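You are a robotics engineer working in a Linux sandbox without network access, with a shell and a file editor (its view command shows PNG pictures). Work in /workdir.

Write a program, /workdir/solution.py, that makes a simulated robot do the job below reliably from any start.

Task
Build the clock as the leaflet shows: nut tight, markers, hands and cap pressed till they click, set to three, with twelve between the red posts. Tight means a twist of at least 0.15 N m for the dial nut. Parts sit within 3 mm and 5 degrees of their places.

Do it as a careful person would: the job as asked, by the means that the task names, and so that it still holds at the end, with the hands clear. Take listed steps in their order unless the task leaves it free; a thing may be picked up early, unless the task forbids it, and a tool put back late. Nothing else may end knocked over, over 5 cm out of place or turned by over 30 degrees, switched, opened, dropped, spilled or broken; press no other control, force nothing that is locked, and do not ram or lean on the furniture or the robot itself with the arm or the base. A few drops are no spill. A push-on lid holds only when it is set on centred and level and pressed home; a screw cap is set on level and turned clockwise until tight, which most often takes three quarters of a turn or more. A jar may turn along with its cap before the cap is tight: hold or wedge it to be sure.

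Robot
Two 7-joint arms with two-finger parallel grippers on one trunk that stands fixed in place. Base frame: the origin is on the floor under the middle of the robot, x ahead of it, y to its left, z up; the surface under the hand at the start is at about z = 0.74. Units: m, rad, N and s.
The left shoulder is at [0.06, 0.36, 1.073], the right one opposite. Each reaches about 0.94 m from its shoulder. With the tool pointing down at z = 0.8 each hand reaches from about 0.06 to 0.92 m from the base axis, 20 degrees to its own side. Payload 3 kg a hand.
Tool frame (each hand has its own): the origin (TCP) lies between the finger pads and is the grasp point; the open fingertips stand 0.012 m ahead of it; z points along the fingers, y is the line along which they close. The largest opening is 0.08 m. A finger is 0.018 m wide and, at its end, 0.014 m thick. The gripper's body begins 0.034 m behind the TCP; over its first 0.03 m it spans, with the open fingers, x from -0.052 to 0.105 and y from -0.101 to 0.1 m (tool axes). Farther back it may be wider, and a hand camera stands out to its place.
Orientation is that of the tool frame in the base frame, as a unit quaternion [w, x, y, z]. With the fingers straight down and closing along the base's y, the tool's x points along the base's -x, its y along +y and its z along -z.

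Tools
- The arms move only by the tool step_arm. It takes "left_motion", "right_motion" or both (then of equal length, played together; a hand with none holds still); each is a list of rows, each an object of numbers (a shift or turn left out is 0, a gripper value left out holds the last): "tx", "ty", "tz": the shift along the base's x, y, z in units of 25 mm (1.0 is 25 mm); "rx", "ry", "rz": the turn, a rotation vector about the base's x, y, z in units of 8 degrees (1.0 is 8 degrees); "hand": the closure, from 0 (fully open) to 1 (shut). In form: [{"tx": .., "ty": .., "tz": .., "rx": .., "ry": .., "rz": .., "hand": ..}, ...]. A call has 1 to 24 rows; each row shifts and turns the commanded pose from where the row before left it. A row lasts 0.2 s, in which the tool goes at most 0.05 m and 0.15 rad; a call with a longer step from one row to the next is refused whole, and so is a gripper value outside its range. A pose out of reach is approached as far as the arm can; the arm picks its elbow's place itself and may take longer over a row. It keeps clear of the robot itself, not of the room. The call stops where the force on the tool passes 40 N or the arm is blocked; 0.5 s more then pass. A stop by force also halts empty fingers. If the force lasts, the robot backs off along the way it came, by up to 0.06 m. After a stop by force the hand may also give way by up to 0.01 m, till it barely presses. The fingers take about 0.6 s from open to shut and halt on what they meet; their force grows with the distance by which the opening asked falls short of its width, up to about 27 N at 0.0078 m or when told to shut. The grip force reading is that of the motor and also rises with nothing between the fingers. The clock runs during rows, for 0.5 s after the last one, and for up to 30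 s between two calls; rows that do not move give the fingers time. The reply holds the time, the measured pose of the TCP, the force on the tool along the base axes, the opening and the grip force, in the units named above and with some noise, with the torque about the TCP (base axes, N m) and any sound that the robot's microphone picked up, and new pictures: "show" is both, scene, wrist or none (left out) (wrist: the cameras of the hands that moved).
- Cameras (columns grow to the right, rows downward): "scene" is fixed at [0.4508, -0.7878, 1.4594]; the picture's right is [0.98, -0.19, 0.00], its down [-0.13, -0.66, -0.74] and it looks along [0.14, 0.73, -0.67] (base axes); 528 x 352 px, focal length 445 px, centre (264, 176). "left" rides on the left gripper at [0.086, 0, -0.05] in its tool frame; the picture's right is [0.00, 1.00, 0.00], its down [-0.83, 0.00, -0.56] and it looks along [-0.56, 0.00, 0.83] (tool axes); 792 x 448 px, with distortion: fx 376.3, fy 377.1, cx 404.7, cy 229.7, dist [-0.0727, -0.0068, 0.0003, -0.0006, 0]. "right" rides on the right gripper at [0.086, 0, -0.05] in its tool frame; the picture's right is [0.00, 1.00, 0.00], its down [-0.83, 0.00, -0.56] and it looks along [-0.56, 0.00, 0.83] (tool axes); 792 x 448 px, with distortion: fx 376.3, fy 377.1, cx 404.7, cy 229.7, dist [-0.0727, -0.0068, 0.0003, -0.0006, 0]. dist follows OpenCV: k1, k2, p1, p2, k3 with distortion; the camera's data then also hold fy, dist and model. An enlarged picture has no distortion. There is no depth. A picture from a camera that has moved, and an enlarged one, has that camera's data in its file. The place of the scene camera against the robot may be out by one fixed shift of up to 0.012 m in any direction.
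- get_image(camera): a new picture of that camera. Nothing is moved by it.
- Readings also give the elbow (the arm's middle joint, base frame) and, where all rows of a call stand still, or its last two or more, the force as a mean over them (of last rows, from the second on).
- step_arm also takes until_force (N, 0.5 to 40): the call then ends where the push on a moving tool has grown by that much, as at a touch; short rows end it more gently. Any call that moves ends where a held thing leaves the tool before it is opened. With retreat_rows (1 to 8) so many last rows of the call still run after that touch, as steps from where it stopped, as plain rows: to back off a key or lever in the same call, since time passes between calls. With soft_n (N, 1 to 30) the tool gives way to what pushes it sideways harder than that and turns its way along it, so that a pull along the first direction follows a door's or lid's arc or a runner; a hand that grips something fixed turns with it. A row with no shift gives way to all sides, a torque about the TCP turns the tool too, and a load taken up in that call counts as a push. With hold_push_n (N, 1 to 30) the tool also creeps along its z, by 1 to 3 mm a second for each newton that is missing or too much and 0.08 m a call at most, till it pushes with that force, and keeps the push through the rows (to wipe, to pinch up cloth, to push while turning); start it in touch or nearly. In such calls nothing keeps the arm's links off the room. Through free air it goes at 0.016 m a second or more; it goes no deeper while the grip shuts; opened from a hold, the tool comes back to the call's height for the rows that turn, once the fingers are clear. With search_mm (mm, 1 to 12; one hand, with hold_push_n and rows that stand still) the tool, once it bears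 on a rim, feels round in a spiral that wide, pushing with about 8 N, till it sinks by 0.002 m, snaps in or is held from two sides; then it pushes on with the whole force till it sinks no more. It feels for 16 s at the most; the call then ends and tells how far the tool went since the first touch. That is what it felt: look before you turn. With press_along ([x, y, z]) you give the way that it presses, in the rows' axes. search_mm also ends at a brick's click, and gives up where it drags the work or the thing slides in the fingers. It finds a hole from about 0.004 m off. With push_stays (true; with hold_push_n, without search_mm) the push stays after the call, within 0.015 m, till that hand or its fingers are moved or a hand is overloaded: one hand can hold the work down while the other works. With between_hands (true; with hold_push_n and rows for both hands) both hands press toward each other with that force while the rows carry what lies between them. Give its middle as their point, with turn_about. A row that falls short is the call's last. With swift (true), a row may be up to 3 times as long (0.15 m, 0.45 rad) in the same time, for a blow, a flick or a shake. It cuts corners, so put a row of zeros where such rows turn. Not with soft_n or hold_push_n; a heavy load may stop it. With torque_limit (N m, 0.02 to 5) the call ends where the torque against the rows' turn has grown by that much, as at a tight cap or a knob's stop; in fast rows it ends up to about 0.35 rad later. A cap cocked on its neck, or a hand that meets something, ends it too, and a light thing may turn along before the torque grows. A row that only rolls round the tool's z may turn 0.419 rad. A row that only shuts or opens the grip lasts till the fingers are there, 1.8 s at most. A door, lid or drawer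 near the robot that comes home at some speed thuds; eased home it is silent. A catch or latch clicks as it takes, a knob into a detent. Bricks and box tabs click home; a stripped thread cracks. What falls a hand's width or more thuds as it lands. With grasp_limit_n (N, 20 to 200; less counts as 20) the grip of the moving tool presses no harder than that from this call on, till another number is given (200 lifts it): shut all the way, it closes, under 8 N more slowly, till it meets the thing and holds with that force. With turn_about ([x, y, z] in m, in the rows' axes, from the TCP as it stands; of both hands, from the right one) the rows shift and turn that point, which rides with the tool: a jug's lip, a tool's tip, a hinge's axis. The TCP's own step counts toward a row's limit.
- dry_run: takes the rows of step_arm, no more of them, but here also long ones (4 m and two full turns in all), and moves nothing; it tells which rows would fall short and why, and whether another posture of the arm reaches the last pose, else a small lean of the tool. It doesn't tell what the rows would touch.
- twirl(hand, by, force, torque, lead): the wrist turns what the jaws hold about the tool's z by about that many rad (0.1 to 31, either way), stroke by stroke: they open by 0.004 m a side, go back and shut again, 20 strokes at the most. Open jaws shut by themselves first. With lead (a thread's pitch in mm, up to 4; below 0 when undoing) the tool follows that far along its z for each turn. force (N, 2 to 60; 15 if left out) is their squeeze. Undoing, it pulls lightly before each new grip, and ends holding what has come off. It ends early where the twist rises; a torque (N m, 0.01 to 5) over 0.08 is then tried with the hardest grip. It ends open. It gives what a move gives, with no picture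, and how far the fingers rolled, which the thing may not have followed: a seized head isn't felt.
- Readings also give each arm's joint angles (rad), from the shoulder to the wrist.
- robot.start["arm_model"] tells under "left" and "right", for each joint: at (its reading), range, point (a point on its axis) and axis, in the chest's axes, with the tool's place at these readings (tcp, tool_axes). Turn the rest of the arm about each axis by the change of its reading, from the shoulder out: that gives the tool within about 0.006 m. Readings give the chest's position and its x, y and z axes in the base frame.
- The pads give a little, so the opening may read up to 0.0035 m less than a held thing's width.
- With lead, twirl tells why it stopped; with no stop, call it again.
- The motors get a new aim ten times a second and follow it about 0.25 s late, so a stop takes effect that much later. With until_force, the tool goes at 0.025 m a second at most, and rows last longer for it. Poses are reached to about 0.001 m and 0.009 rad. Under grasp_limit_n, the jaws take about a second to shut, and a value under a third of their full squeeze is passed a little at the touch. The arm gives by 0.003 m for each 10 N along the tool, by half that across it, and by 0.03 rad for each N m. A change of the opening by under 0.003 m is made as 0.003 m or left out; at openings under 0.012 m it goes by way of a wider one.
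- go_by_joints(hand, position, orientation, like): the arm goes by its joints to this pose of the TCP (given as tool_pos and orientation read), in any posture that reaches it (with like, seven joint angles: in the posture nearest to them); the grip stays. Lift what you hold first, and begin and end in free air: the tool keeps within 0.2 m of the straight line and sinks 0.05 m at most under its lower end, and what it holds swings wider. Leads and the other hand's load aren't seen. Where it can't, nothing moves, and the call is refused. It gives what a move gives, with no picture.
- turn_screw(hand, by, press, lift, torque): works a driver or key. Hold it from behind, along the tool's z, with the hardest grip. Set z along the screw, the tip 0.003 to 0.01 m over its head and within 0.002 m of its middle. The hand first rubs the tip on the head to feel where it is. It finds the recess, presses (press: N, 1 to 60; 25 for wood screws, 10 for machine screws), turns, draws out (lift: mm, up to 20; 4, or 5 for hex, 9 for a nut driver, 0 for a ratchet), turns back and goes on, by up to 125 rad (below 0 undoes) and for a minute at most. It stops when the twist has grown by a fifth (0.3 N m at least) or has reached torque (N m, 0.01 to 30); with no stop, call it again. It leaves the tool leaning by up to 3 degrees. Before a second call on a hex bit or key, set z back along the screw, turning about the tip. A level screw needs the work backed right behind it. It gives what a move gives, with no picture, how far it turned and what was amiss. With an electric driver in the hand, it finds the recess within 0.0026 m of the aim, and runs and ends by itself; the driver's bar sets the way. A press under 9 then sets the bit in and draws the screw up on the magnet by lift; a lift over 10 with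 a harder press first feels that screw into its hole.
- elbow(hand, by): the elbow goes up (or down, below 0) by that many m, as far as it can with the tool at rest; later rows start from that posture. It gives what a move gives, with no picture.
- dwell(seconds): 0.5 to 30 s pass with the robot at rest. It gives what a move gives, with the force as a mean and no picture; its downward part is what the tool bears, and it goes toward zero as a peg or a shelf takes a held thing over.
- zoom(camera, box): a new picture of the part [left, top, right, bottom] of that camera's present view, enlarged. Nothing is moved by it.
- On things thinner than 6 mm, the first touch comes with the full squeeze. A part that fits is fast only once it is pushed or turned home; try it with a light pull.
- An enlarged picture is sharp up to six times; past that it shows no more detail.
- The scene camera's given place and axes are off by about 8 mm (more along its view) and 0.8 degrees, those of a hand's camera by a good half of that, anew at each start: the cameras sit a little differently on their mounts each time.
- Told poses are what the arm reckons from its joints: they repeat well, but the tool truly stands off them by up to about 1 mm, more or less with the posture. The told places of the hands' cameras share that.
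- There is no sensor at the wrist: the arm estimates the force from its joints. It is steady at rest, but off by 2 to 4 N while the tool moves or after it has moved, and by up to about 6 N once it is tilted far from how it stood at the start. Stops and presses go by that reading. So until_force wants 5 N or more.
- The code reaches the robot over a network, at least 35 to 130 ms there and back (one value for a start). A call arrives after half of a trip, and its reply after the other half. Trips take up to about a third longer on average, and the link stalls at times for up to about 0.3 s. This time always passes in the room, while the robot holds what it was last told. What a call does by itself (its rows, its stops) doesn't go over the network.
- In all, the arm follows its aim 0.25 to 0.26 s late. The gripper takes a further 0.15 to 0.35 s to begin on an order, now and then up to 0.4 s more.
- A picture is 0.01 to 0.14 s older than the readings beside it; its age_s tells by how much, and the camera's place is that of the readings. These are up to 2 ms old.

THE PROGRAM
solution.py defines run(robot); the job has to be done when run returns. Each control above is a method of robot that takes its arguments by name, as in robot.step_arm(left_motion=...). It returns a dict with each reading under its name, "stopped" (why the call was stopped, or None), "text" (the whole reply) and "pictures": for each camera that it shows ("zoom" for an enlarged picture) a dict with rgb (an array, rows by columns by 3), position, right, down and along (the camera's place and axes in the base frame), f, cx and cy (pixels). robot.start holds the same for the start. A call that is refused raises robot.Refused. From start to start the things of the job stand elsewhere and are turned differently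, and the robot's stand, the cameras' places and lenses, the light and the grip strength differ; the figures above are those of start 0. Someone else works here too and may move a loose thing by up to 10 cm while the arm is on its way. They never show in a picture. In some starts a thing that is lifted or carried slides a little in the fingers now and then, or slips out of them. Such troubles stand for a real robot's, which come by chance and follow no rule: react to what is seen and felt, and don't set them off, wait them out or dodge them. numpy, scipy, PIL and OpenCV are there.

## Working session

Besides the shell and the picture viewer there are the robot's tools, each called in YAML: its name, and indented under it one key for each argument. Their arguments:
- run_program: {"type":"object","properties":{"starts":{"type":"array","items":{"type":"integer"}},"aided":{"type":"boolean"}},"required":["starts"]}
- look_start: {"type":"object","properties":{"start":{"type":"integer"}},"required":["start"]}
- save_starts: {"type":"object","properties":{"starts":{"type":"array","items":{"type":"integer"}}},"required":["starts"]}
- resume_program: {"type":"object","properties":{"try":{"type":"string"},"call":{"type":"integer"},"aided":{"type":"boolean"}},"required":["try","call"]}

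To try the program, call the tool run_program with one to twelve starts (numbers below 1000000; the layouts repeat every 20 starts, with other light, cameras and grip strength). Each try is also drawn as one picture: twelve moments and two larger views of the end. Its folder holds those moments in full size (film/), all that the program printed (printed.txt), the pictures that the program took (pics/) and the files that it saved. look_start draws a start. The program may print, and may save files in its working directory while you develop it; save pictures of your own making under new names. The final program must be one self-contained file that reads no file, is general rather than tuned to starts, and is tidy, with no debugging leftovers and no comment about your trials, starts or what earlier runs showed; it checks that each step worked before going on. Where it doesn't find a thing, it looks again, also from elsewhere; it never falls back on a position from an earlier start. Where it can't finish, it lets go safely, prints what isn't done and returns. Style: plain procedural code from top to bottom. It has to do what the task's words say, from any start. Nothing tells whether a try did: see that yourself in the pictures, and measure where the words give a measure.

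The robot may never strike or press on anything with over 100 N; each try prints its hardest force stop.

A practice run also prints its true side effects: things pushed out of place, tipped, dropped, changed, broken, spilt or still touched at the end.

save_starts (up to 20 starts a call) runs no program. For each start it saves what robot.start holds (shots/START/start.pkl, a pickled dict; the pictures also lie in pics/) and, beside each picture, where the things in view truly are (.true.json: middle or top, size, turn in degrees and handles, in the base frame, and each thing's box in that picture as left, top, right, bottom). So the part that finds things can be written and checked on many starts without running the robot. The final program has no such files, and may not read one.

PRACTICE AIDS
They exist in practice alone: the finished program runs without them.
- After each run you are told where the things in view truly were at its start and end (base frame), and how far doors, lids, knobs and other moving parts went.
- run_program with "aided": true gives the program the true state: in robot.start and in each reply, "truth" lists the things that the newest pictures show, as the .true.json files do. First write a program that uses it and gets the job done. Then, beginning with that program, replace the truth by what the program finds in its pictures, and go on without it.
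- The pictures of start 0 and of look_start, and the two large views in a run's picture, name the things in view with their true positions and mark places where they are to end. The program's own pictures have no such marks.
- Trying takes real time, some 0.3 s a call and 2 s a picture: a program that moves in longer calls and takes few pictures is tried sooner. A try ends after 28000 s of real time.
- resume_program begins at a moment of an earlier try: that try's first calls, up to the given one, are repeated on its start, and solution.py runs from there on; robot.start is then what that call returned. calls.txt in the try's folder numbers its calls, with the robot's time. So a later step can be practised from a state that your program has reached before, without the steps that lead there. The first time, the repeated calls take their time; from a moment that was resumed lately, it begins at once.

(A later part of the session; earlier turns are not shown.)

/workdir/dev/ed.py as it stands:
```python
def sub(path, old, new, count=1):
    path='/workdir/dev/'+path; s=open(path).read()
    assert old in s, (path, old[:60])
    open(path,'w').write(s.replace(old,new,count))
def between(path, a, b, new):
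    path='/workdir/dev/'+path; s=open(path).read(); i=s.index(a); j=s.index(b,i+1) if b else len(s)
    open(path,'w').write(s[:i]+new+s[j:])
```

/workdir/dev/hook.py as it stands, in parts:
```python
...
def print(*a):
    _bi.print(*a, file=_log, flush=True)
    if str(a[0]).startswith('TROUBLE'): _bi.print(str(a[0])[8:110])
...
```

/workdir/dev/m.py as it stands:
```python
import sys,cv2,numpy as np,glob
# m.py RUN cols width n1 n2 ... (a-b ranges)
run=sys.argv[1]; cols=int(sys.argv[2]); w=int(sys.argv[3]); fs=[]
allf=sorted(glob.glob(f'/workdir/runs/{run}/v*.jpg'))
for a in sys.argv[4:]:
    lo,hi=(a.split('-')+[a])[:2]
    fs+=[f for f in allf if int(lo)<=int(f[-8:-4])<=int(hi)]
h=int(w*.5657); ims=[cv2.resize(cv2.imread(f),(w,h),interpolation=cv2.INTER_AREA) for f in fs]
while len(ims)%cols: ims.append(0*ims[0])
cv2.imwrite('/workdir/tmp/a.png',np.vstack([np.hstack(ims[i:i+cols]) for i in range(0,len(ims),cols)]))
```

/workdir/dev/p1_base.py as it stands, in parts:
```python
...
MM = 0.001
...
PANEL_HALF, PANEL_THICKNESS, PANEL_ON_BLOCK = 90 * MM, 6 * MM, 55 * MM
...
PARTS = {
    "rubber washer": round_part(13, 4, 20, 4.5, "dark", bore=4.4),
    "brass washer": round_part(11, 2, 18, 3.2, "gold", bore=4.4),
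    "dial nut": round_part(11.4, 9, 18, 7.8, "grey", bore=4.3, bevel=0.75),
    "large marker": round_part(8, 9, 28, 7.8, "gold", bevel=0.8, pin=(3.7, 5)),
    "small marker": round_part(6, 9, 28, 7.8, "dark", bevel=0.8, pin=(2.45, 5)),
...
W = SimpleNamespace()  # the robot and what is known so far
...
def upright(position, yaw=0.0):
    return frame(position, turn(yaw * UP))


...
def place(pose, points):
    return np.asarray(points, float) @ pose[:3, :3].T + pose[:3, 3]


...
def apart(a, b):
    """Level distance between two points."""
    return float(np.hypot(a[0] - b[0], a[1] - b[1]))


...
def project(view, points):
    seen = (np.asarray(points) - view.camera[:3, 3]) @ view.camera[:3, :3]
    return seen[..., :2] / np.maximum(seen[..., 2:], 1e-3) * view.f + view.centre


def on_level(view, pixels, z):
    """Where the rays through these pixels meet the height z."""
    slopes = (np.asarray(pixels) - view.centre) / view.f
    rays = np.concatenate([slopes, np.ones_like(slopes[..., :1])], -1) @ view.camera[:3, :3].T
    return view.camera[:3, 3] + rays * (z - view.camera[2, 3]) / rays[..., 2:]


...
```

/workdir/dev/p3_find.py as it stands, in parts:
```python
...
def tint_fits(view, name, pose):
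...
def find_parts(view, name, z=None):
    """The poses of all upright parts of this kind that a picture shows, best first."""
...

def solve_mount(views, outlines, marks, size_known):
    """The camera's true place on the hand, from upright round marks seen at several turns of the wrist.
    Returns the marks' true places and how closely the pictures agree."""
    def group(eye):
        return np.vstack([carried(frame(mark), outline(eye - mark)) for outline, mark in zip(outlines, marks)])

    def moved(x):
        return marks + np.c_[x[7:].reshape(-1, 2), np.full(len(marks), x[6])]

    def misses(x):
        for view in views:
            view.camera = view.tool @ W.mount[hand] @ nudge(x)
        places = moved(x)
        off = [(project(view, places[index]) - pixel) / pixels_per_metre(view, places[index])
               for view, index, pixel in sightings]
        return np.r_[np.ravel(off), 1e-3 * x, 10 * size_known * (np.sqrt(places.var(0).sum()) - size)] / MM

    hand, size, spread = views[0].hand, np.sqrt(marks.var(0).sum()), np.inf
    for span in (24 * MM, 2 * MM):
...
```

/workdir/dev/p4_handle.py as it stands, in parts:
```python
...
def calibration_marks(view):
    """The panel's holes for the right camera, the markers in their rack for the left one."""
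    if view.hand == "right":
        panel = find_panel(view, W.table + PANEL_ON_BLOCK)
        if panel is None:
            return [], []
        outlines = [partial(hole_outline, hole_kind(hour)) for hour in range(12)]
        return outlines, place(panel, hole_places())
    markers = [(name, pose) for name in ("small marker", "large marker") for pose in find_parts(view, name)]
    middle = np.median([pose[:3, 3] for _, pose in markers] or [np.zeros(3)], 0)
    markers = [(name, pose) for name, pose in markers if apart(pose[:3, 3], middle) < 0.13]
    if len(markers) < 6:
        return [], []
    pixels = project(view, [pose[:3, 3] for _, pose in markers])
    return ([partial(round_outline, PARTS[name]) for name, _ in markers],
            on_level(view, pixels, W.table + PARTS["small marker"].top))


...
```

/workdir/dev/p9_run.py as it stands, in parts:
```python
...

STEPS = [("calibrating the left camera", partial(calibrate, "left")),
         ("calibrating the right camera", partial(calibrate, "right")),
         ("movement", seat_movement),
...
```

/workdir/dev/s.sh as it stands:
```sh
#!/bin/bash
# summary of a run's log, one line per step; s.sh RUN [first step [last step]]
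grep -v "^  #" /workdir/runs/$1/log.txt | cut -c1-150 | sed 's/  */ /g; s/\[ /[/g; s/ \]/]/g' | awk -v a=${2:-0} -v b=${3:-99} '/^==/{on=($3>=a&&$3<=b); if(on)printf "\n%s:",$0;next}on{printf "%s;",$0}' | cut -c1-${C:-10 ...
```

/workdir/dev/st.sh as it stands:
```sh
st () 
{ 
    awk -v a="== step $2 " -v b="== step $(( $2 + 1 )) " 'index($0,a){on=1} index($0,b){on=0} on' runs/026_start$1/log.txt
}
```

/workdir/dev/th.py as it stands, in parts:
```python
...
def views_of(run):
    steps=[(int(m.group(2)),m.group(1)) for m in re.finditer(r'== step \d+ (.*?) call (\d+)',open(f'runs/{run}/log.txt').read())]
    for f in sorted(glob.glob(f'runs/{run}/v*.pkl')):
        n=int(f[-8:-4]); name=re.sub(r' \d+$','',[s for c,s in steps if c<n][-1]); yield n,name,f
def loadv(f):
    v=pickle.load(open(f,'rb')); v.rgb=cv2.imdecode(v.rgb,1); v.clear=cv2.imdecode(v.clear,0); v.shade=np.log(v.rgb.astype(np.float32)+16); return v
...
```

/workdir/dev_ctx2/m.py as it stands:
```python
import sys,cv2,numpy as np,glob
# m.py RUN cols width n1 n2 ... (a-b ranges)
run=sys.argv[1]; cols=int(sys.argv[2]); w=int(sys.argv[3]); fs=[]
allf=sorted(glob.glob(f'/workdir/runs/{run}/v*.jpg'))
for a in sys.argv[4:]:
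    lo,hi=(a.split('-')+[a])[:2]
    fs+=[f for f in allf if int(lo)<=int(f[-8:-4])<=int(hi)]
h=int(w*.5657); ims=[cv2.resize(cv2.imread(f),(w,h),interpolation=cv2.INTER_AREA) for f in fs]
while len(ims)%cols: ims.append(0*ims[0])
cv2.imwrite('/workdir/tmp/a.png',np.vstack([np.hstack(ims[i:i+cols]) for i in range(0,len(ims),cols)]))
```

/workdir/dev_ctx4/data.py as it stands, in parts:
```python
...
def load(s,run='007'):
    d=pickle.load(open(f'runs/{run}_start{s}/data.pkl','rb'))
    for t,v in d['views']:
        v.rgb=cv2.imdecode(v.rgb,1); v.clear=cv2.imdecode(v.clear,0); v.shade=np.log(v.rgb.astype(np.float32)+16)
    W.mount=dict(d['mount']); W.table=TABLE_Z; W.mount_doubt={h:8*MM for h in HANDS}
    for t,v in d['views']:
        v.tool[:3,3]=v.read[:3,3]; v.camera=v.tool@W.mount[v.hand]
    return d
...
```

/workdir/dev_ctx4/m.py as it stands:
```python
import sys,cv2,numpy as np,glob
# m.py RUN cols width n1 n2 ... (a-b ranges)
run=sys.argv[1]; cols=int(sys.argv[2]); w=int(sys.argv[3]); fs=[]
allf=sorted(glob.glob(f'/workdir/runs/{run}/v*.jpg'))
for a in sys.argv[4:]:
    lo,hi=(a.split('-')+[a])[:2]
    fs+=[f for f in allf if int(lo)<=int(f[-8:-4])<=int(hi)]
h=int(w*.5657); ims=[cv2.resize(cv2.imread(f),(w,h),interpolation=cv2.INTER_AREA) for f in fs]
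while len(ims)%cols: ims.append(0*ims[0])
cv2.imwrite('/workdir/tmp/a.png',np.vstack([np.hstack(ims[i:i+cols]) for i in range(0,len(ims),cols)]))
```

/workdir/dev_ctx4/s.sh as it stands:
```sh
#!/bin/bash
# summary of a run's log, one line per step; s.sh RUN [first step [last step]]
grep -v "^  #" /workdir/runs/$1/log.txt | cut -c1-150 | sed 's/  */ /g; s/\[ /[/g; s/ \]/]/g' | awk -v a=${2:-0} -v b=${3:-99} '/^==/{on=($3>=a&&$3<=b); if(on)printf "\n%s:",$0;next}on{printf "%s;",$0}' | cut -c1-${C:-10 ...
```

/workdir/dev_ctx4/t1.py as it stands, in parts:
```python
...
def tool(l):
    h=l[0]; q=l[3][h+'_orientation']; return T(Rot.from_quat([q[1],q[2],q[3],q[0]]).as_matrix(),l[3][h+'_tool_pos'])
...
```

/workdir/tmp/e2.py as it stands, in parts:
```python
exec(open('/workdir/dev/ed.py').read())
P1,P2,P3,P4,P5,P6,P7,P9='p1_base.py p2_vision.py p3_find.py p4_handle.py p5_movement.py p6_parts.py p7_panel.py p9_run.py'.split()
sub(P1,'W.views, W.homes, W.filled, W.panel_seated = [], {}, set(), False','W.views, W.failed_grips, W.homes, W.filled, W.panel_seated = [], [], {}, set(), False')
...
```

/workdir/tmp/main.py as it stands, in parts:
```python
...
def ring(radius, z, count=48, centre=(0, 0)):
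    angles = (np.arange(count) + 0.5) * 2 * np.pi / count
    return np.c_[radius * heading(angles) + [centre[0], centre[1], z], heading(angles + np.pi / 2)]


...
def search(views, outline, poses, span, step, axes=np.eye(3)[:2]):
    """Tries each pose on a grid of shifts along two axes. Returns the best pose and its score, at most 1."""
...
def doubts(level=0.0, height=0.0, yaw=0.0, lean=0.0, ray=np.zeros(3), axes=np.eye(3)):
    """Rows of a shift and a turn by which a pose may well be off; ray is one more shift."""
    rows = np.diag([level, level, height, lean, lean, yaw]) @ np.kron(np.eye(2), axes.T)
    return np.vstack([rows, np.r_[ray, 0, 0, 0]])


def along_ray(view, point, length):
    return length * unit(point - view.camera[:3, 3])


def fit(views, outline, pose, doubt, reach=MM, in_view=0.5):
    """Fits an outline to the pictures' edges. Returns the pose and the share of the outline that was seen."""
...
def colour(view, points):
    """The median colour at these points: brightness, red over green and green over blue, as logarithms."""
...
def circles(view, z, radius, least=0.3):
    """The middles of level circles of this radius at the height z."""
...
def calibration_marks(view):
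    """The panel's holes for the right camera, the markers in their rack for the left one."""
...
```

View /workdir/tmp/a.png

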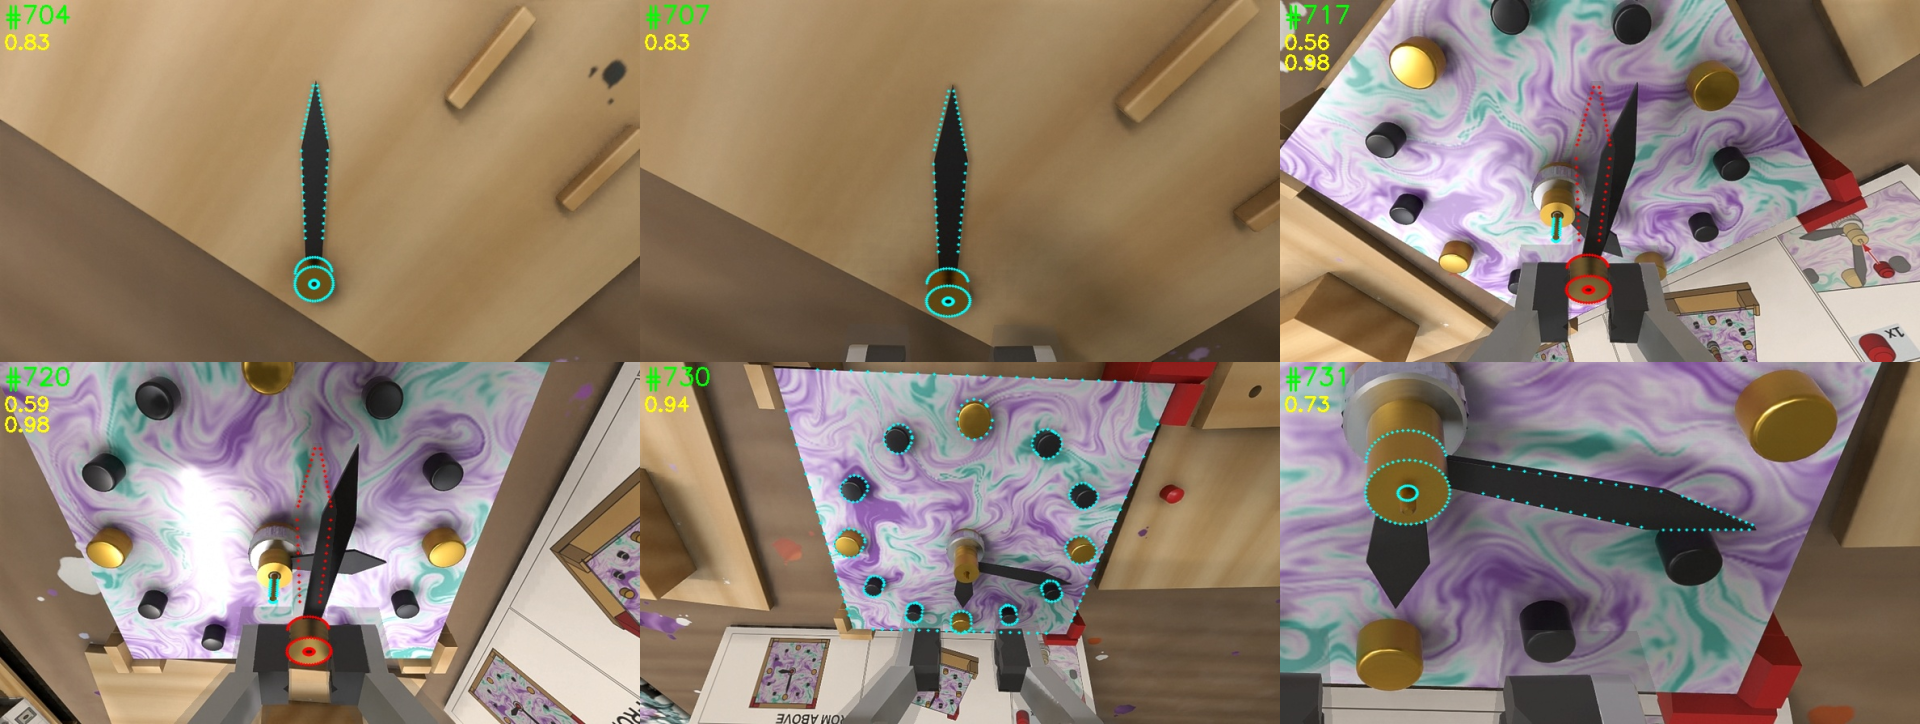

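```bash
cd /workdir && . dev/st.sh; st 30 20 | head -24 | cut -c1-120; ls runs/026_start30 | awk '/v08[3-6].*jpg/' | tr '\n' ' '; python3 dev/m.py 026_start30 3 640 832-862
```

```text
== step 20 minute hand call 831 real 858 elbow y 0.41
  #832 t1139 step_arm 1{'hand': 0.7}  l [ 499.9  349.9 1199.9] F[-1.  0. -0.] w23.8 
  #833 t1140 step_arm 1  r [ 511.3 -119.5  879.4] F[-1.  1. -2.] w23.1 
  #834 t1143 step_arm 10  r [ 359.8 -439.8 1050.3] F[-0.  3.  0.] w23.1 
  #835 t1146 step_arm 11  l [620.2 118.  880.3] F[-2.  0.  2.] w23.8 
  #836 t1148 go_by_joints 0 [ 0.44  0.44 -0.03  1.99  0.02  0.72  1.61] l [619.8 118.3 879.9] F[-1.  0. -0.] w23.8 
  #839 t1151 step_arm 3  l [617.7 119.2 791.2] F[-1. -0.  2.] w23.8 
   part minute hand [618.4  120.36 753.94] 0.66
  #842 t1153 step_arm 3  l [617.3 120.  879.3] F[ 1. -1.  0.] w23.8 
  #843 t1155 step_arm 5  l [ 529.9  169.  1020. ] F[-1.  0.  0.] w23.8 
  #844 t1157 go_by_joints 0 [0.28 0.14 0.06 1.98 0.12 1.38 0.3 ] l [ 529.9  170.5 1019.7] F[0. 1. 0.] w23.8 
  #850 t1162 step_arm 3  l [ 420.6  169.7 1020.4] F[-0.  0. -0.] w23.8 
  #856 t1167 step_arm 5  l [ 599.5  200.5 1020.7] F[-0. -1. -2.] w23.8 
  #862 t1172 step_arm 7  l [ 480.2  -39.  1039.8] F[-1.  2.  1.] w23.8 
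  #868 t1178 step_arm 11  l [ 500.3  348.5 1200.4] F[-1.  0.  0.] w23.8 
  #869 t1181 step_arm 6  r [ 509.2 -300.8 1081.4] F[0. 1. 0.] w23.1 
  #875 t1185 step_arm 3  r [ 419.9 -331.2 1021.3] F[0. 2. 0.] w23.1 
  #881 t1191 step_arm 5  r [ 600.  -349.6 1020.3] F[-1.  2. -0.] w23.1 
  #887 t1196 step_arm 7  r [ 480.6 -100.7 1040. ] F[-1.  2. -0.] w23.1 
  #893 t1204 step_arm 10  r [ 361.1 -439.  1049.2] F[-0.  1. -0.] w23.1 
  #894 t1207 step_arm 11  l [620.7 114.4 880.4] F[-2. -0. -0.] w23.8 
  #895 t1210 go_by_joints 0 [ 0.54  0.5  -0.08  1.88 -0.25  0.9  -0.93] l [620.3 113.6 879.1] F[-1. -1.  0.] w23.8 
  #896 t1211 step_arm 1  l [620.4 113.1 865.4] F[-2. -1.  2.] w23.8 
  #899 t1213 step_arm 1  l [620.3 113.5 879.7] F[-2. -1. -0.] w23.8 
v0830.jpg v0831.jpg v0838.jpg v0841.jpg v0849.jpg v0855.jpg v0861.jpg v0867.jpg 
```

View /workdir/tmp/a.png

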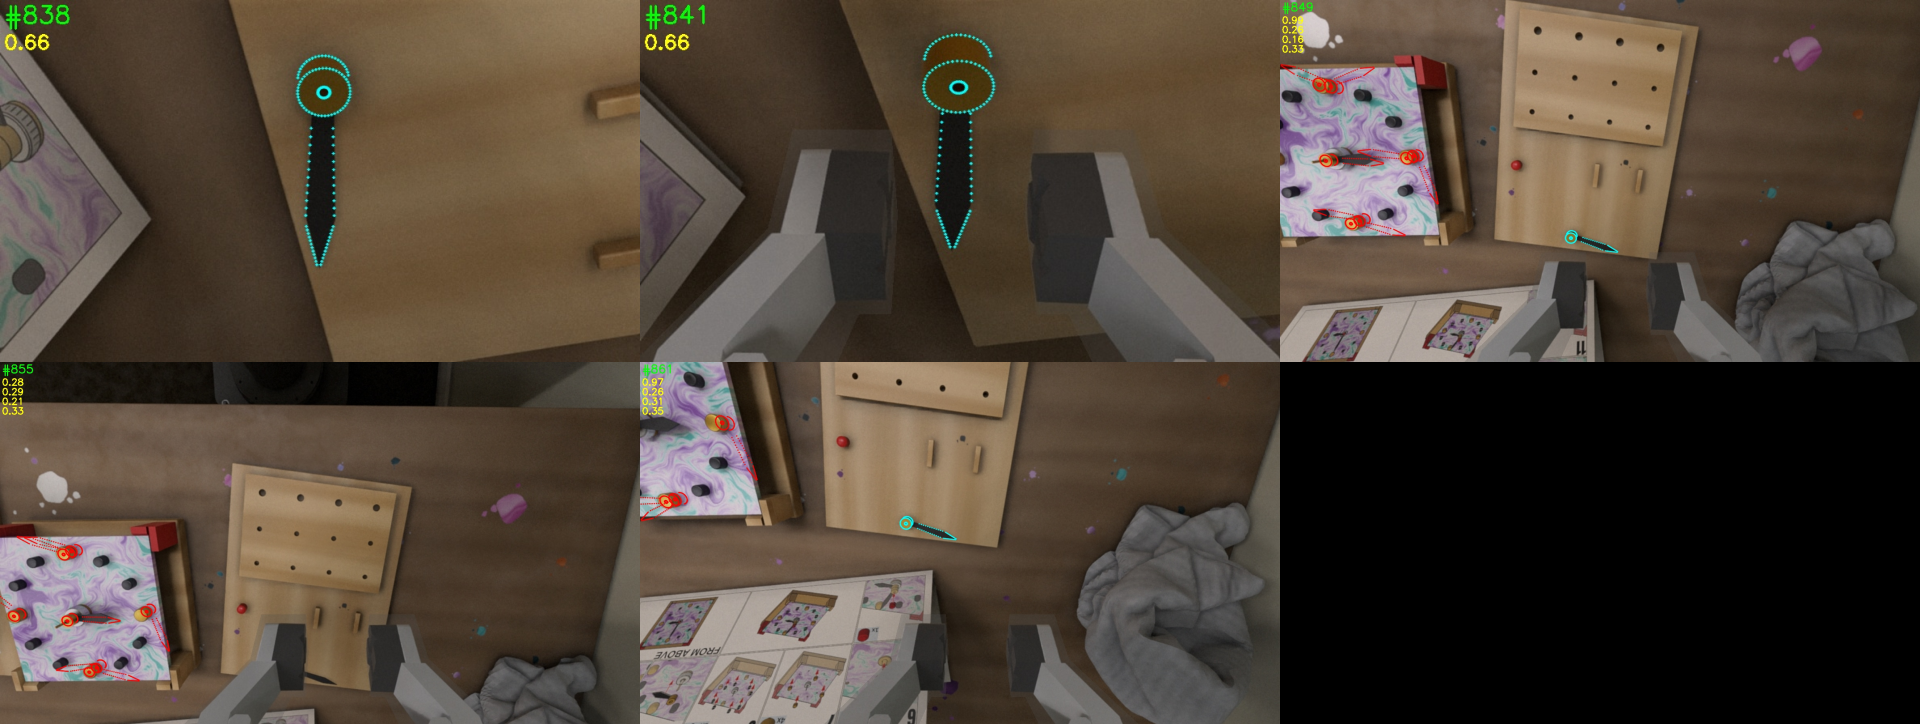

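```bash
cd /workdir && . dev/st.sh; C=420 dev/s.sh 026_start30 7 9;  C=600 dev/s.sh 026_start30 18 19; st 30 7 | head -12 | cut -c1-200; for s in 21 22 24 25 27 28 30 31 32 33; do echo -n "$s: "; grep "^   part" runs/026_start$s/log.txt | awk '/marker/{gsub(/[\[\]]/," "); z=$(NF-1); s+=z; ss+=z*z; q+=$NF; n++} END{printf "marker z %.2f sd %.2f seen %.2f", s/n, sqrt(ss/n-s*s/n/n), q/n}'; python3 - <<EOF
import pickle,numpy as np
from scipy.spatial.transform import Rotation as R
n,d=pickle.load(open('runs/026_start$s/ck3.pkl','rb'))
m=np.linalg.inv(d['told_mount']['left'])@d['mount']['left']
print('  table %.2f'%(d['table']*1000), np.round(d['mount']['left'][:3,3]*1000,1), np.round(R.from_matrix(m[:3,:3]).as_rotvec()*57.3,2))
EOF
done
```

```text
== step 7 large marker 1 call 318 real 412 elbow y 0.27: part large marker [388.45 225.37 764.02] 0.68;TROUBLE large marker 1: the large marker could not be gripped; cradle [511.78 -118.58 739.58] -179.0 0.49; cradle [512.31 -117.29 739.78] -179.4 0.64; dial [1.13 -0.42 -1.34] 1.0; sits [0. 0.85 0.91] 0.0 0.17; dial [-0.27 -0.64 -0.45] 0.99; sits [0.96 0.52 5.21] 0.0 0.14; stray large marker [387. 225. 757.8] [386.62
== step 8 large marker 2 call 408 real 479 elbow y 0.36: part large marker [382.39 179.38 765.24] 0.85; grip [-0.19 0. 6.06] 0 False; dial [-1.12 1.33 -0.37] 0.91; held 0.01 [-0.18 -0.17 6.07] 0.93; hole 6 [-0.19 -0.58 0.08] 1.0; down [0.89 -0.34 0.88]; pushed 1;
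== step 9 large marker 3 call 434 real 501 elbow y 0.35: part large marker [377.52 134.02 764.02] 0.63; grip [-0.12 0. 7.68] 0 True; dial [0.16 -2.33 -0.19] 1.0; held -1.54 [-0.88 0.06 7.66] 0.67; hole 0 [0.16 -0.45 0.08] 1.0; down [0.76 0.01 -0.52]; pushed 1;


== step 18 small marker 8 call 700 real 754 elbow y 0.31: part small marker [460.04 74.16 764.29] 0.73;TROUBLE small marker 8: the small marker could not be gripped; cradle [511.48 -118.26 739.78] -179.4 0.59; dial [-0.59 -0.63 -2.36] 0.95; sits [0.03 0.38 4.3] 0.0 0.03; dial [-0.54 -1.39 0.64] 0.96; sits [0.01 0.01 4.87] 0.0 0.03; stray small marker [461. 76. 757.8] [459.12 76.02 762.03] 4 8 0.71 True; part small marker [459.03 73.88 764.37] 0.74; grip [-0.23 0.01 7.83] -90 True; dial [0.49 1.17 -0.38] 0.91; held -0.81 [-0.64 -0.16 7.82] 0.9; hole 10 [0.55 -0.17 0.04] 0.83; down [0.27 0.09 -0
== step 19 hour hand call 778 real 809 elbow y 0.29: part hour hand [379.95 -407.71 756.98] 0.92; grip [0.23 -0. 5.02] 112 False; held -1.54 [-0.54 -0.22 5.01] 0.77; held -0.74 [-0.91 -0.18 5.] 0.81; shaft [0.11 -0.46 -0.06] 0.77; down [0.63 0.29 -0.68]; pushed 1; dial [-0.66 0.55 2.33] 0.95; shaft [-0.34 -0.63 -0.03] 0.89; sits [0.29 0.02 -0.24] 0.5 0.82;

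== step 7 large marker 1 call 318 real 412 elbow y 0.27
  #319 t552 step_arm 1{'hand': 0.675}  l [ 511.1 -118.9  862.2] F[-0.  1. -1.] w26.2 
  #320 t552 step_arm 1  l [ 511.2 -119.1  879.7] F[-0. -2.  0.] w26.2 
  #321 t555 step_arm 10  l [387.9 227.2 879.9] F[-2. -2.  1.] w26.2 
  #324 t557 step_arm 3  l [389.4 225.4 797.3] F[-1.  1.  0.] w26.2 
   part large marker [388.45 225.37 764.02] 0.68
  #327 t559 step_arm 1  l [388.7 225.4 781. ] F[-1.  0.  1.] w26.2 
  #328 t561 step_arm 7 {'until_force': 6.0} l [388.5 225.6 771.5] F[-1.  1.  3.] w26.2  stopped in row 7 (left hand): the force on the tool changed by as much as was asked; the commanded pose now lies
  #329 t562 step_arm 1  l [388.5 225.7 772.5] F[-1.  1.  2.] w26.2 
TROUBLE large marker 1: the large marker could not be gripped
  #331 t564 step_arm 1{'hand': 0.5975}  l [388.6 225.7 772.4] F[-1.  1.  2.] w32.0 
  #332 t565 step_arm 3  l [388.7 225.7 879.3] F[-1.  0.  0.] w32.0 
21: marker z 767.39 sd 0.20 seen 0.93  table 740.91 [ 83.7   1.2 -44.9] [0.2  0.17 0.11]
22: marker z 766.71 sd 0.23 seen 0.97  table 739.89 [ 86.4   0.1 -56.8] [ 0.13  0.01 -0.12]
24: marker z 767.88 sd 0.22 seen 0.96  table 739.12 [ 89.9  -0.7 -57.4] [0.2  0.22 0.1 ]
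25: marker z 766.59 sd 0.61 seen 0.92  table 739.90 [ 86.1  -1.3 -53.9] [ 0.24 -0.32  0.31]
27: marker z 767.77 sd 0.25 seen 0.93  table 740.79 [ 84.7  -0.3 -52.4] [-0.12 -0.19  0.7 ]
28: marker z 767.67 sd 0.46 seen 0.96  table 739.62 [ 81.7  -0.1 -49.5] [-0.03 -0.19 -0.05]
30: marker z 764.79 sd 0.49 seen 0.83  table 739.80 [ 89.8  -2.7 -58.5] [-0.43 -0.46  0.14]
31: marker z 768.20 sd 0.61 seen 0.98  table 739.63 [ 92.4  -5.1 -55. ] [-0.06 -0.1  -0.39]
32: marker z 768.41 sd 0.19 seen 0.90  table 740.23 [ 87.   -5.2 -47.1] [ 0.04  0.03 -0.68]
33: marker z 767.95 sd 0.30 seen 0.95  table 739.77 [ 75.7  -1.7 -42.6] [ 0.31 -0.42 -0.52]
```

```bash
cd /workdir && cat > tmp/e.py <<'EOF'
exec(open('/workdir/dev/ed.py').read())
sub('p3_find.py','''        return np.r_[np.ravel(off), 1e-3 * x, 10 * size_known * (np.sqrt(places.var(0).sum()) - size)] / MM

    hand, size, spread = views[0].hand, np.sqrt(marks.var(0).sum()), np.inf''','''        known = [10 * size_known * (np.sqrt(places.var(0).sum()) - size), ZW * (places[0, 2] - height)]
        return np.r_[np.ravel(off), 1e-3 * x, known] / MM

    hand, size, height, spread = views[0].hand, np.sqrt(marks.var(0).sum()), marks[0, 2], np.inf''')
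sub('p3_find.py','def solve_mount','ZW = 1.0\n\n\ndef solve_mount')
EOF
python3 tmp/e.py
cat > dev/t13.py <<'EOF'
exec(open('dev/th.py').read())
for s in sys.argv[1:]:
    run='026_start'+s; n,d=pickle.load(open(f'runs/{run}/ck3.pkl','rb')); vars(W).update(d); W.table=.74; W.views=[]
    fs=list(views_of(run)); cal=[loadv(f) for n,name,f in fs if 'left' in name]
    pairs=[]
    mk=[(name,f) for n,name,f in fs if name.endswith('marker')]
    last=None
    for name,f in mk:
        v=pickle.load(open(f,'rb')); ms=[(p,se) for k,(p,se) in v.marks.items() if k[0]=='round_outline' and abs(p[2,3]-.768)<.006 and se>.6]
        if v.hand=='left' and len(ms)==1 and apart(ms[0][0][:3,3],v.tool[:3,3])<.006:
            if last and last[0]==name and apart(last[2][:3,3],ms[0][0][:3,3])<1e-4: pairs.append((name,[loadv(last[1]),loadv(f)],ms[0][0]))
            last=(name,f,ms[0][0])
        if len(pairs)>=4: break
    for zw in (0,.5,1,2,5):
        main.ZW=zw; W.mount['left']=W.told_mount['left']; W.mount_doubt['left']=8*MM
        for v in cal: v.camera=v.tool@W.mount['left']
        o,m=calibration_marks(cal[0]); m,sp=main.solve_mount(cal[1:6],o,m,False)
        out=[]
        for name,vs,p in pairs:
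            for v in vs: v.camera=v.tool@W.mount['left']
            ol=partial(round_outline,PARTS[name]); p=p.copy(); p[2,3]=.768; p=search(vs[1:],ol,[p],4*MM,.5*MM)[0]
            p,se=fit(vs,ol,p,doubts(2*MM,3*MM),2*MM); out.append([*p[:3,3]*1000,se])
        print(s,zw,'marks z %.2f spread %.2f'%(m[0,2]*1000,sp*1000),np.round(W.mount['left'][:3,3]*1000,1),np.round(np.mean(out,0),2))
EOF
python3 dev/t13.py 30 22 25 33 2>&1 | cut -c1-150
```

```text
Traceback (most recent call last):
  File "/workdir/dev/t13.py", line 17, in <module>
    o,m=calibration_marks(cal[0]); m,sp=main.solve_mount(cal[1:6],o,m,False)
                                        ~~~~~~~~~~~~~~~~^^^^^^^^^^^^^^^^^^^^
  File "/workdir/tmp/main.py", line 883, in solve_mount
    hand, size, height, spread = views[0].hand, np.sqrt(marks.var(0).sum()), marks[0, 2], np.inf
                                                        ^^^^^^^^^
AttributeError: 'list' object has no attribute 'var'
```

```bash
cd /workdir && sed -i 's/^    pairs=\[\]/    pairs=[]; print(len(cal)); cal[0].clear[:]=cv2.erode((cal[0].rgb.sum(2)>0).astype("u1"),np.ones((5,5),"u1"))/' dev/t13.py && sed -i 's/vars(W).update(d);/vars(W).update(d); W.panel_seated=False;/' dev/t13.py && python3 dev/t13.py 30 22 25 33 2>&1 | cut -c1-150
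```

```text
7
Traceback (most recent call last):
  File "/workdir/dev/t13.py", line 17, in <module>
    o,m=calibration_marks(cal[0]); m,sp=main.solve_mount(cal[1:6],o,m,False)
                                        ~~~~~~~~~~~~~~~~^^^^^^^^^^^^^^^^^^^^
  File "/workdir/tmp/main.py", line 883, in solve_mount
    hand, size, height, spread = views[0].hand, np.sqrt(marks.var(0).sum()), marks[0, 2], np.inf
                                                        ^^^^^^^^^
AttributeError: 'list' object has no attribute 'var'
```

```bash
cd /workdir && sed -i 's/print(len(cal));/cal=cal[-6:];/' dev/t13.py && python3 dev/t13.py 30 22 25 33 2>&1 | cut -c1-150; python3 dev/m.py 026_start30 3 640 0-48
```

```text
30 0 marks z 767.42 spread 0.20 [ 90.2  -2.9 -59.6] [383.15 190.6  766.21   0.89]
30 0.5 marks z 767.73 spread 0.16 [ 90.8  -3.  -61.1] [382.4  190.67 767.61   0.95]
30 1 marks z 767.81 spread 0.16 [ 90.3  -3.1 -60.5] [382.79 190.6  767.06   0.94]
30 2 marks z 767.95 spread 0.19 [ 90.6  -3.1 -60.6] [382.72 190.61 767.17   0.96]
30 5 marks z 767.99 spread 0.19 [ 90.9  -3.1 -61.1] [382.48 190.64 767.6    0.97]
22 0 marks z 767.84 spread 0.17 [ 86.4   0.1 -56.8] [472.5  203.01 766.78   0.97]
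22 0.5 marks z 767.91 spread 0.17 [ 86.6   0.1 -56.9] [472.46 203.01 766.84   0.97]
22 1 marks z 767.97 spread 0.18 [ 86.6   0.  -56.8] [472.55 202.98 766.66   0.98]
22 2 marks z 767.99 spread 0.18 [ 86.7   0.  -56.8] [472.54 202.98 766.68   0.98]
22 5 marks z 768.00 spread 0.18 [ 86.7   0.  -56.8] [472.53 202.98 766.69   0.98]
25 0 marks z 767.21 spread 0.25 [ 86.1  -1.3 -53.9] [520.28 212.16 766.3    0.9 ]
25 0.5 marks z 767.50 spread 0.26 [ 87.   -1.2 -54.7] [519.81 212.18 766.98   0.92]
25 1 marks z 767.76 spread 0.24 [ 87.6  -1.1 -55.3] [519.44 212.19 767.62   0.91]
25 2 marks z 767.90 spread 0.27 [ 88.3  -1.2 -55.8] [519.16 212.21 767.94   0.94]
25 5 marks z 767.99 spread 0.27 [ 88.4  -1.2 -55.9] [519.15 212.23 767.98   0.92]
33 0 marks z 767.89 spread 0.19 [ 75.7  -1.7 -42.6] [454.92 145.22 768.12   0.96]
33 0.5 marks z 767.91 spread 0.20 [ 75.7  -1.8 -42.6] [454.92 145.21 768.12   0.96]
33 1 marks z 767.96 spread 0.20 [ 75.8  -1.8 -42.7] [454.89 145.21 768.17   0.96]
33 2 marks z 767.98 spread 0.18 [ 75.9  -1.7 -42.7] [454.85 145.22 768.24   0.97]
33 5 marks z 768.00 spread 0.18 [ 75.8  -1.7 -42.7] [454.86 145.22 768.22   0.97]
```

View /workdir/tmp/a.png

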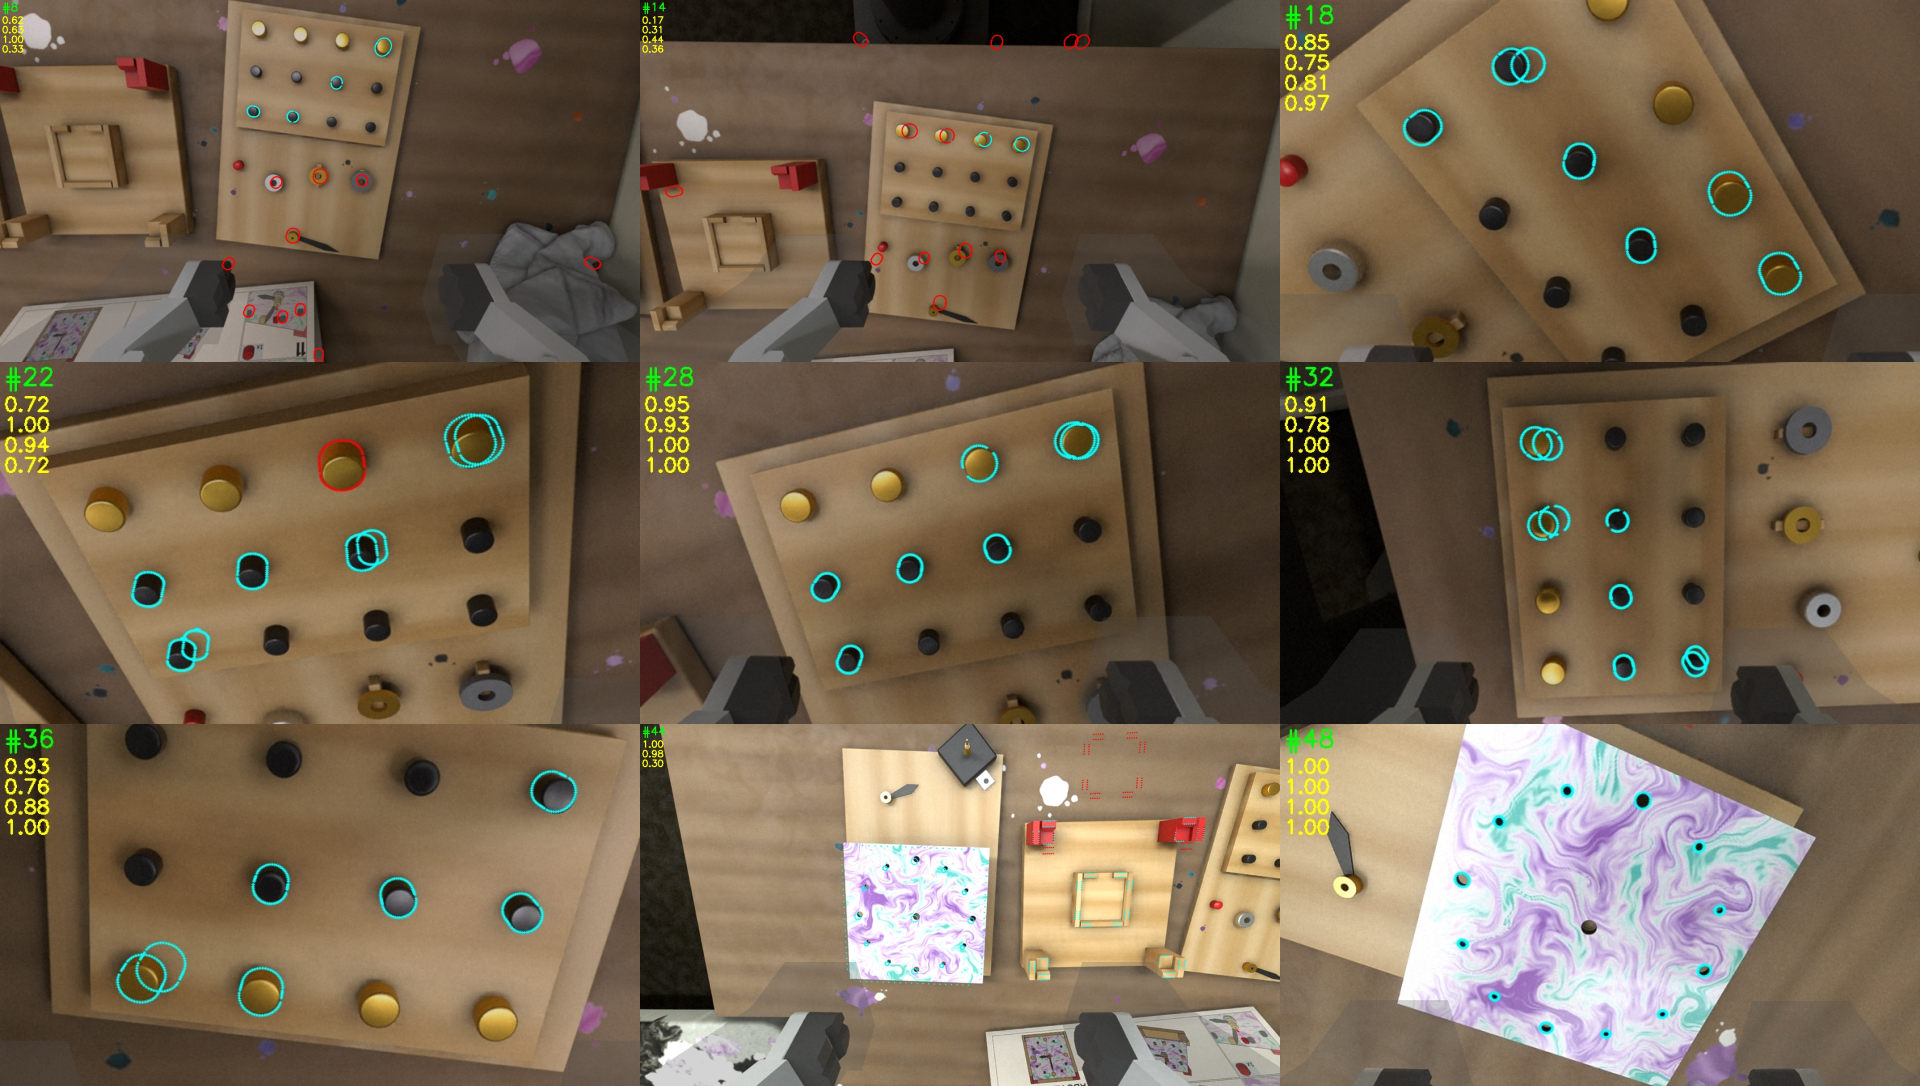

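```bash
cd /workdir && cat > tmp/e.py <<'EOF'
exec(open('/workdir/dev/ed.py').read())
sub('p3_find.py','''        known = [10 * size_known * (np.sqrt(places.var(0).sum()) - size), ZW * (places[0, 2] - height)]
''','''        rise, growth = places[0, 2] - height, np.sqrt(places.var(0).sum()) - size
        known = [rise, 10 * growth] if size_known else [5 * rise]
''')
sub('p3_find.py','ZW = 1.0\n\n\n','')
sub('p4_handle.py','''        outlines = [partial(hole_outline''','''        panel[:3, 3] = on_level(view, project(view, panel[:3, 3]), W.table + PANEL_ON_BLOCK)
        outlines = [partial(hole_outline''')
sub('p9_run.py','''STEPS = [("calibrating the left camera", partial(calibrate, "left")),
         ("calibrating the right camera", partial(calibrate, "right")),''','''STEPS = [("calibrating the right camera", partial(calibrate, "right")),
         ("calibrating the left camera", partial(calibrate, "left")),''')
EOF
python3 tmp/e.py
cat > dev/t14.py <<'EOF'
exec(open('dev/th.py').read())
for s in sys.argv[1:]:
    run='026_start'+s; n,d=pickle.load(open(f'runs/{run}/ck3.pkl','rb')); vars(W).update(d); W.table=.74; W.views=[]
    fs=list(views_of(run)); v=loadv([f for n,name,f in fs if 'left' in name][0]); v.clear[:]=cv2.erode((v.rgb.sum(2)>0).astype("u1"),np.ones((5,5),"u1"))
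    good=W.mount['left']
    for label,mount,doubt in (('told',W.told_mount['left'],8*MM),('cal',good,1.5*MM)):
        v.camera=v.tool@mount; W.mount_doubt['left']=doubt; v.fields={}
        res={nm:len(find_parts(v,nm)) for nm in PARTS if nm!='hour hand'}
        print(s,label,list(res.values()),end='   ')
    print()
    if s=='30' or len(sys.argv)==2:
        v.camera=v.tool@W.told_mount['left']
        for name in ('small marker','large marker'):
            part=PARTS[name]
            for i,c in enumerate(circles(v,.768,part.radius-.4*part.bevel)[:14]):
                p=upright(c); face=np.vstack([ring(sh*part.radius,0,16) for sh in (.3,.5,.7)])
                print('  ',name,i,np.round(c[:2]*1000),np.round(colour(v,place(p,face[:,:3])),2),tint_fits(v,name,p),round(fit([v],partial(round_outline,part),p,doubts(MM,ray=along_ray(v,c,8*MM)))[1],2))
EOF
python3 dev/t14.py 21 22 24 25 27 28 30 31 32 33 2>&1 | cut -c1-150
```

```text
21 told [1, 1, 1, 3, 7, 1, 1]   21 cal [1, 1, 1, 3, 7, 1, 1]   
22 told [1, 1, 1, 1, 8, 1, 1]   22 cal [1, 1, 1, 2, 8, 1, 1]   
24 told [1, 1, 0, 4, 8, 1, 0]   24 cal [1, 1, 1, 4, 8, 1, 1]   
25 told [1, 1, 1, 3, 8, 1, 1]   25 cal [1, 1, 1, 3, 6, 1, 0]   
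27 told [1, 1, 1, 0, 8, 1, 1]   27 cal [1, 1, 1, 1, 8, 1, 1]   
28 told [1, 1, 1, 4, 8, 1, 1]   28 cal [1, 1, 1, 3, 8, 1, 1]   
30 told [1, 1, 1, 0, 3, 1, 1]   30 cal [1, 1, 1, 2, 5, 1, 1]   
   small marker 0 [473. 219.] [ 4.    0.03 -0.02] True 0.6
   small marker 1 [467. 175.] [ 4.22  0.02 -0.02] True 1.0
   small marker 2 [516.  68.] [4.28 1.13 0.02] False 0.51
   small marker 3 [431. 224.] [ 4.12  0.02 -0.02] True 0.73
   small marker 4 [378. 142.] [5.34 0.05 0.09] False 0.59
   small marker 5 [551. 364.] [ 4.49 -0.53  0.  ] False 0.6
   small marker 6 [462. 132.] [ 4.37  0.03 -0.03] True 0.62
   small marker 7 [383. 185.] [5.26 0.05 0.3 ] False 0.42
   small marker 8 [372.  98.] [5.33 0.04 0.12] False 0.45
   small marker 9 [426. 180.] [ 4.47  0.02 -0.03] True 0.63
   small marker 10 [456.  88.] [ 4.41  0.02 -0.03] True 1.0
   small marker 11 [421. 138.] [ 4.65  0.02 -0.03] False 0.53
   small marker 12 [416.  94.] [ 4.71  0.02 -0.02] False 0.59
   small marker 13 [605. 129.] [4.61 0.19 0.77] False 0.98
   large marker 0 [389. 230.] [4.76 0.22 0.77] True 0.64
   large marker 1 [385. 186.] [5.17 0.09 0.47] False 0.66
   large marker 2 [380. 143.] [5.33 0.05 0.11] False 0.54
   large marker 3 [517.  69.] [4.26 1.07 0.08] False 0.25
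   large marker 4 [374.  99.] [5.32 0.05 0.1 ] False 0.49
   large marker 5 [432. 225.] [4.08 0.04 0.  ] False 0.33
   large marker 6 [458.  89.] [ 4.3   0.04 -0.01] False 0.28
   large marker 7 [463. 133.] [ 4.34  0.04 -0.01] False 0.31
   large marker 8 [427. 182.] [ 4.36  0.03 -0.01] False 0.26
   large marker 9 [421. 138.] [ 4.59  0.03 -0.01] False 0.28
   large marker 10 [416.  94.] [ 4.57  0.02 -0.01] False 0.2
   large marker 11 [604. 129.] [4.62 0.2  0.77] True 0.22
   large marker 12 [468. 177.] [4.22 0.05 0.  ] False 0.29
   large marker 13 [772.  65.] [4.12 1.08 0.02] False 0.61
31 told [1, 1, 1, 2, 8, 1, 1]   31 cal [1, 1, 1, 2, 8, 1, 1]   
32 told [1, 1, 1, 1, 8, 1, 1]   32 cal [1, 1, 1, 0, 7, 1, 0]   
33 told [1, 1, 1, 4, 8, 1, 1]   33 cal [1, 1, 1, 2, 8, 1, 1]   
```

```bash
cd /workdir && . dev/st.sh; st 21 3 | cut -c1-175 | awk 'NR<=16 || /^[^ ]|^   [a-z]|stopped|reach/' | head -50
```

```text
== step 3 rubber washer call 105 real 94 elbow y 0.36
  #106 t144 step_arm 1{'hand': 0.5499999999999999}  l [ 500.1  350.1 1200.1] F[1. 1. 1.] w36.4 
  #107 t147 step_arm 12  r [ 360.3 -439.2 1050. ] F[1. 2. 0.] w16.6 
  #108 t148 step_arm 1  r [ 360.  -439.5 1050.4] F[ 1. -0. -0.] w16.6 
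  #109 t149 go_by_joints 0 [-0.25 -0.76 -0.01  2.8  -0.01  1.1  -0.26] r [ 359.8 -440.3 1050.2] F[-0. -1. -0.] w16.6 
  #110 t150 step_arm 1  r [ 359.8 -440.1 1050.2] F[ 0. -1. -0.] w16.6 
  #111 t152 step_arm 9  l [546.8 300.9 880.8] F[ 1.  1. -0.] w36.4 
  #114 t154 step_arm 3  l [547.7 300.4 793.7] F[ 0. -1.  1.] w36.4 
   part rubber washer [548.38 300.69 759.46] 0.98
  #117 t156 step_arm 1  l [547.8 301.  775.5] F[1. 3. 2.] w36.4 
  #118 t158 step_arm 5 {'until_force': 6.0} l [548.  301.1 767. ] F[0. 0. 0.] w36.4 
  #119 t159 step_arm 1{'hand': 0.7124999999999999}  l [548.1 301.2 766.9] F[0. 0. 0.] w23.9 
   grip [-0.28  0.    7.43] 0 False
  #120 t160 step_arm 3  l [548.2 301.1 774.6] F[ 3.  0. -1.] w22.9 stopped in row 3 (left hand): the held thing left the tool; the commanded pose is now the measured one
TROUBLE rubber washer: the rubber washer slipped out of the fingers
  #122 t162 step_arm 1{'hand': 0.6387499999999999}  l [548.2 301.2 774.5] F[ 3.  0. -1.] w28.9 
   cradle [483.78 -15.62 740.69] 100.2 0.81
   shaft [-0.86  0.66 -0.06] 0.78
   sits [ 0.01  0.06 -1.45] 0.0 0.13
   shaft [ 0.76  1.21 -0.05] 0.65
   sits [ 0.03  0.05 -1.71] 0.0 0.12
   stray rubber washer [615.   224.   753.91] [607.86 219.23 755.6 ] 179 -161 0.09 False
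   stray rubber washer [520.   115.   753.91] [525.29 109.66 771.45] 36 134 0.18 False
   stray rubber washer [576.   109.   753.91] [559.52 111.69 754.87] 38 -72 0.15 False
   stray rubber washer [446.   109.   753.91] [445.19 110.55 748.58] 176 -91 0.07 False
   stray rubber washer [384.    91.   753.91] [390.71  84.41 738.08] 20 -71 0.09 False
   stray rubber washer [599.    -3.   753.91] [599.36  -4.84 758.14] 35 -112 0.07 False
   stray rubber washer [542.   114.   753.91] [548.05 109.72 748.9 ] 37 -24 0.2 False
  #226 t285 step_arm 9  l [312.2 345.5 881.1] F[2. 0. 1.] w28.9 left hand out of reach, approached as far as the arm can: row 9 (row 9: the arm would meet the robot's body; sh
   swing refused left [ 0.31  0.35  0.96 -1.57  0.26  0.  ] [ 2.41  1.52 -1.94  3.    0.99  1.43 -0.17]
  #230 t291 step_arm 2  l [310.8 347.7 904.1] F[ 1.  1. -1.] w28.9 left hand out of reach, approached as far as the arm can: row 2 (row 2: the arm would meet the robot's body;
TROUBLE rubber washer: the left hand fell short of its goal
   cradle [483.7  -15.71 740.71] 100.2 0.69
   shaft [ 0.85  0.76 -0.04] 0.77
   sits [-0.03 -0.02  0.73] 0.0 0.12
   shaft [-0.14  0.19 -0.01] 0.77
   sits [0.06 0.04 1.45] 0.0 0.16
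   part rubber washer [548.31 300.97 759.73] 0.91
   grip [-0.28  0.    6.77] 0 False
   held 0.04 [-0.26 -0.15  6.79] 0.71
   held 0.02 [-0.25 -0.13  6.81] 0.71
   shaft [-0.03 -0.3   0.13] 0.86
   down [ 0.5   0.23 -0.32]
   shaft [-0.94  0.23 -0.12] 0.83
   sits [ 0.19  0.21 -0.18] 0.0 0.65
```

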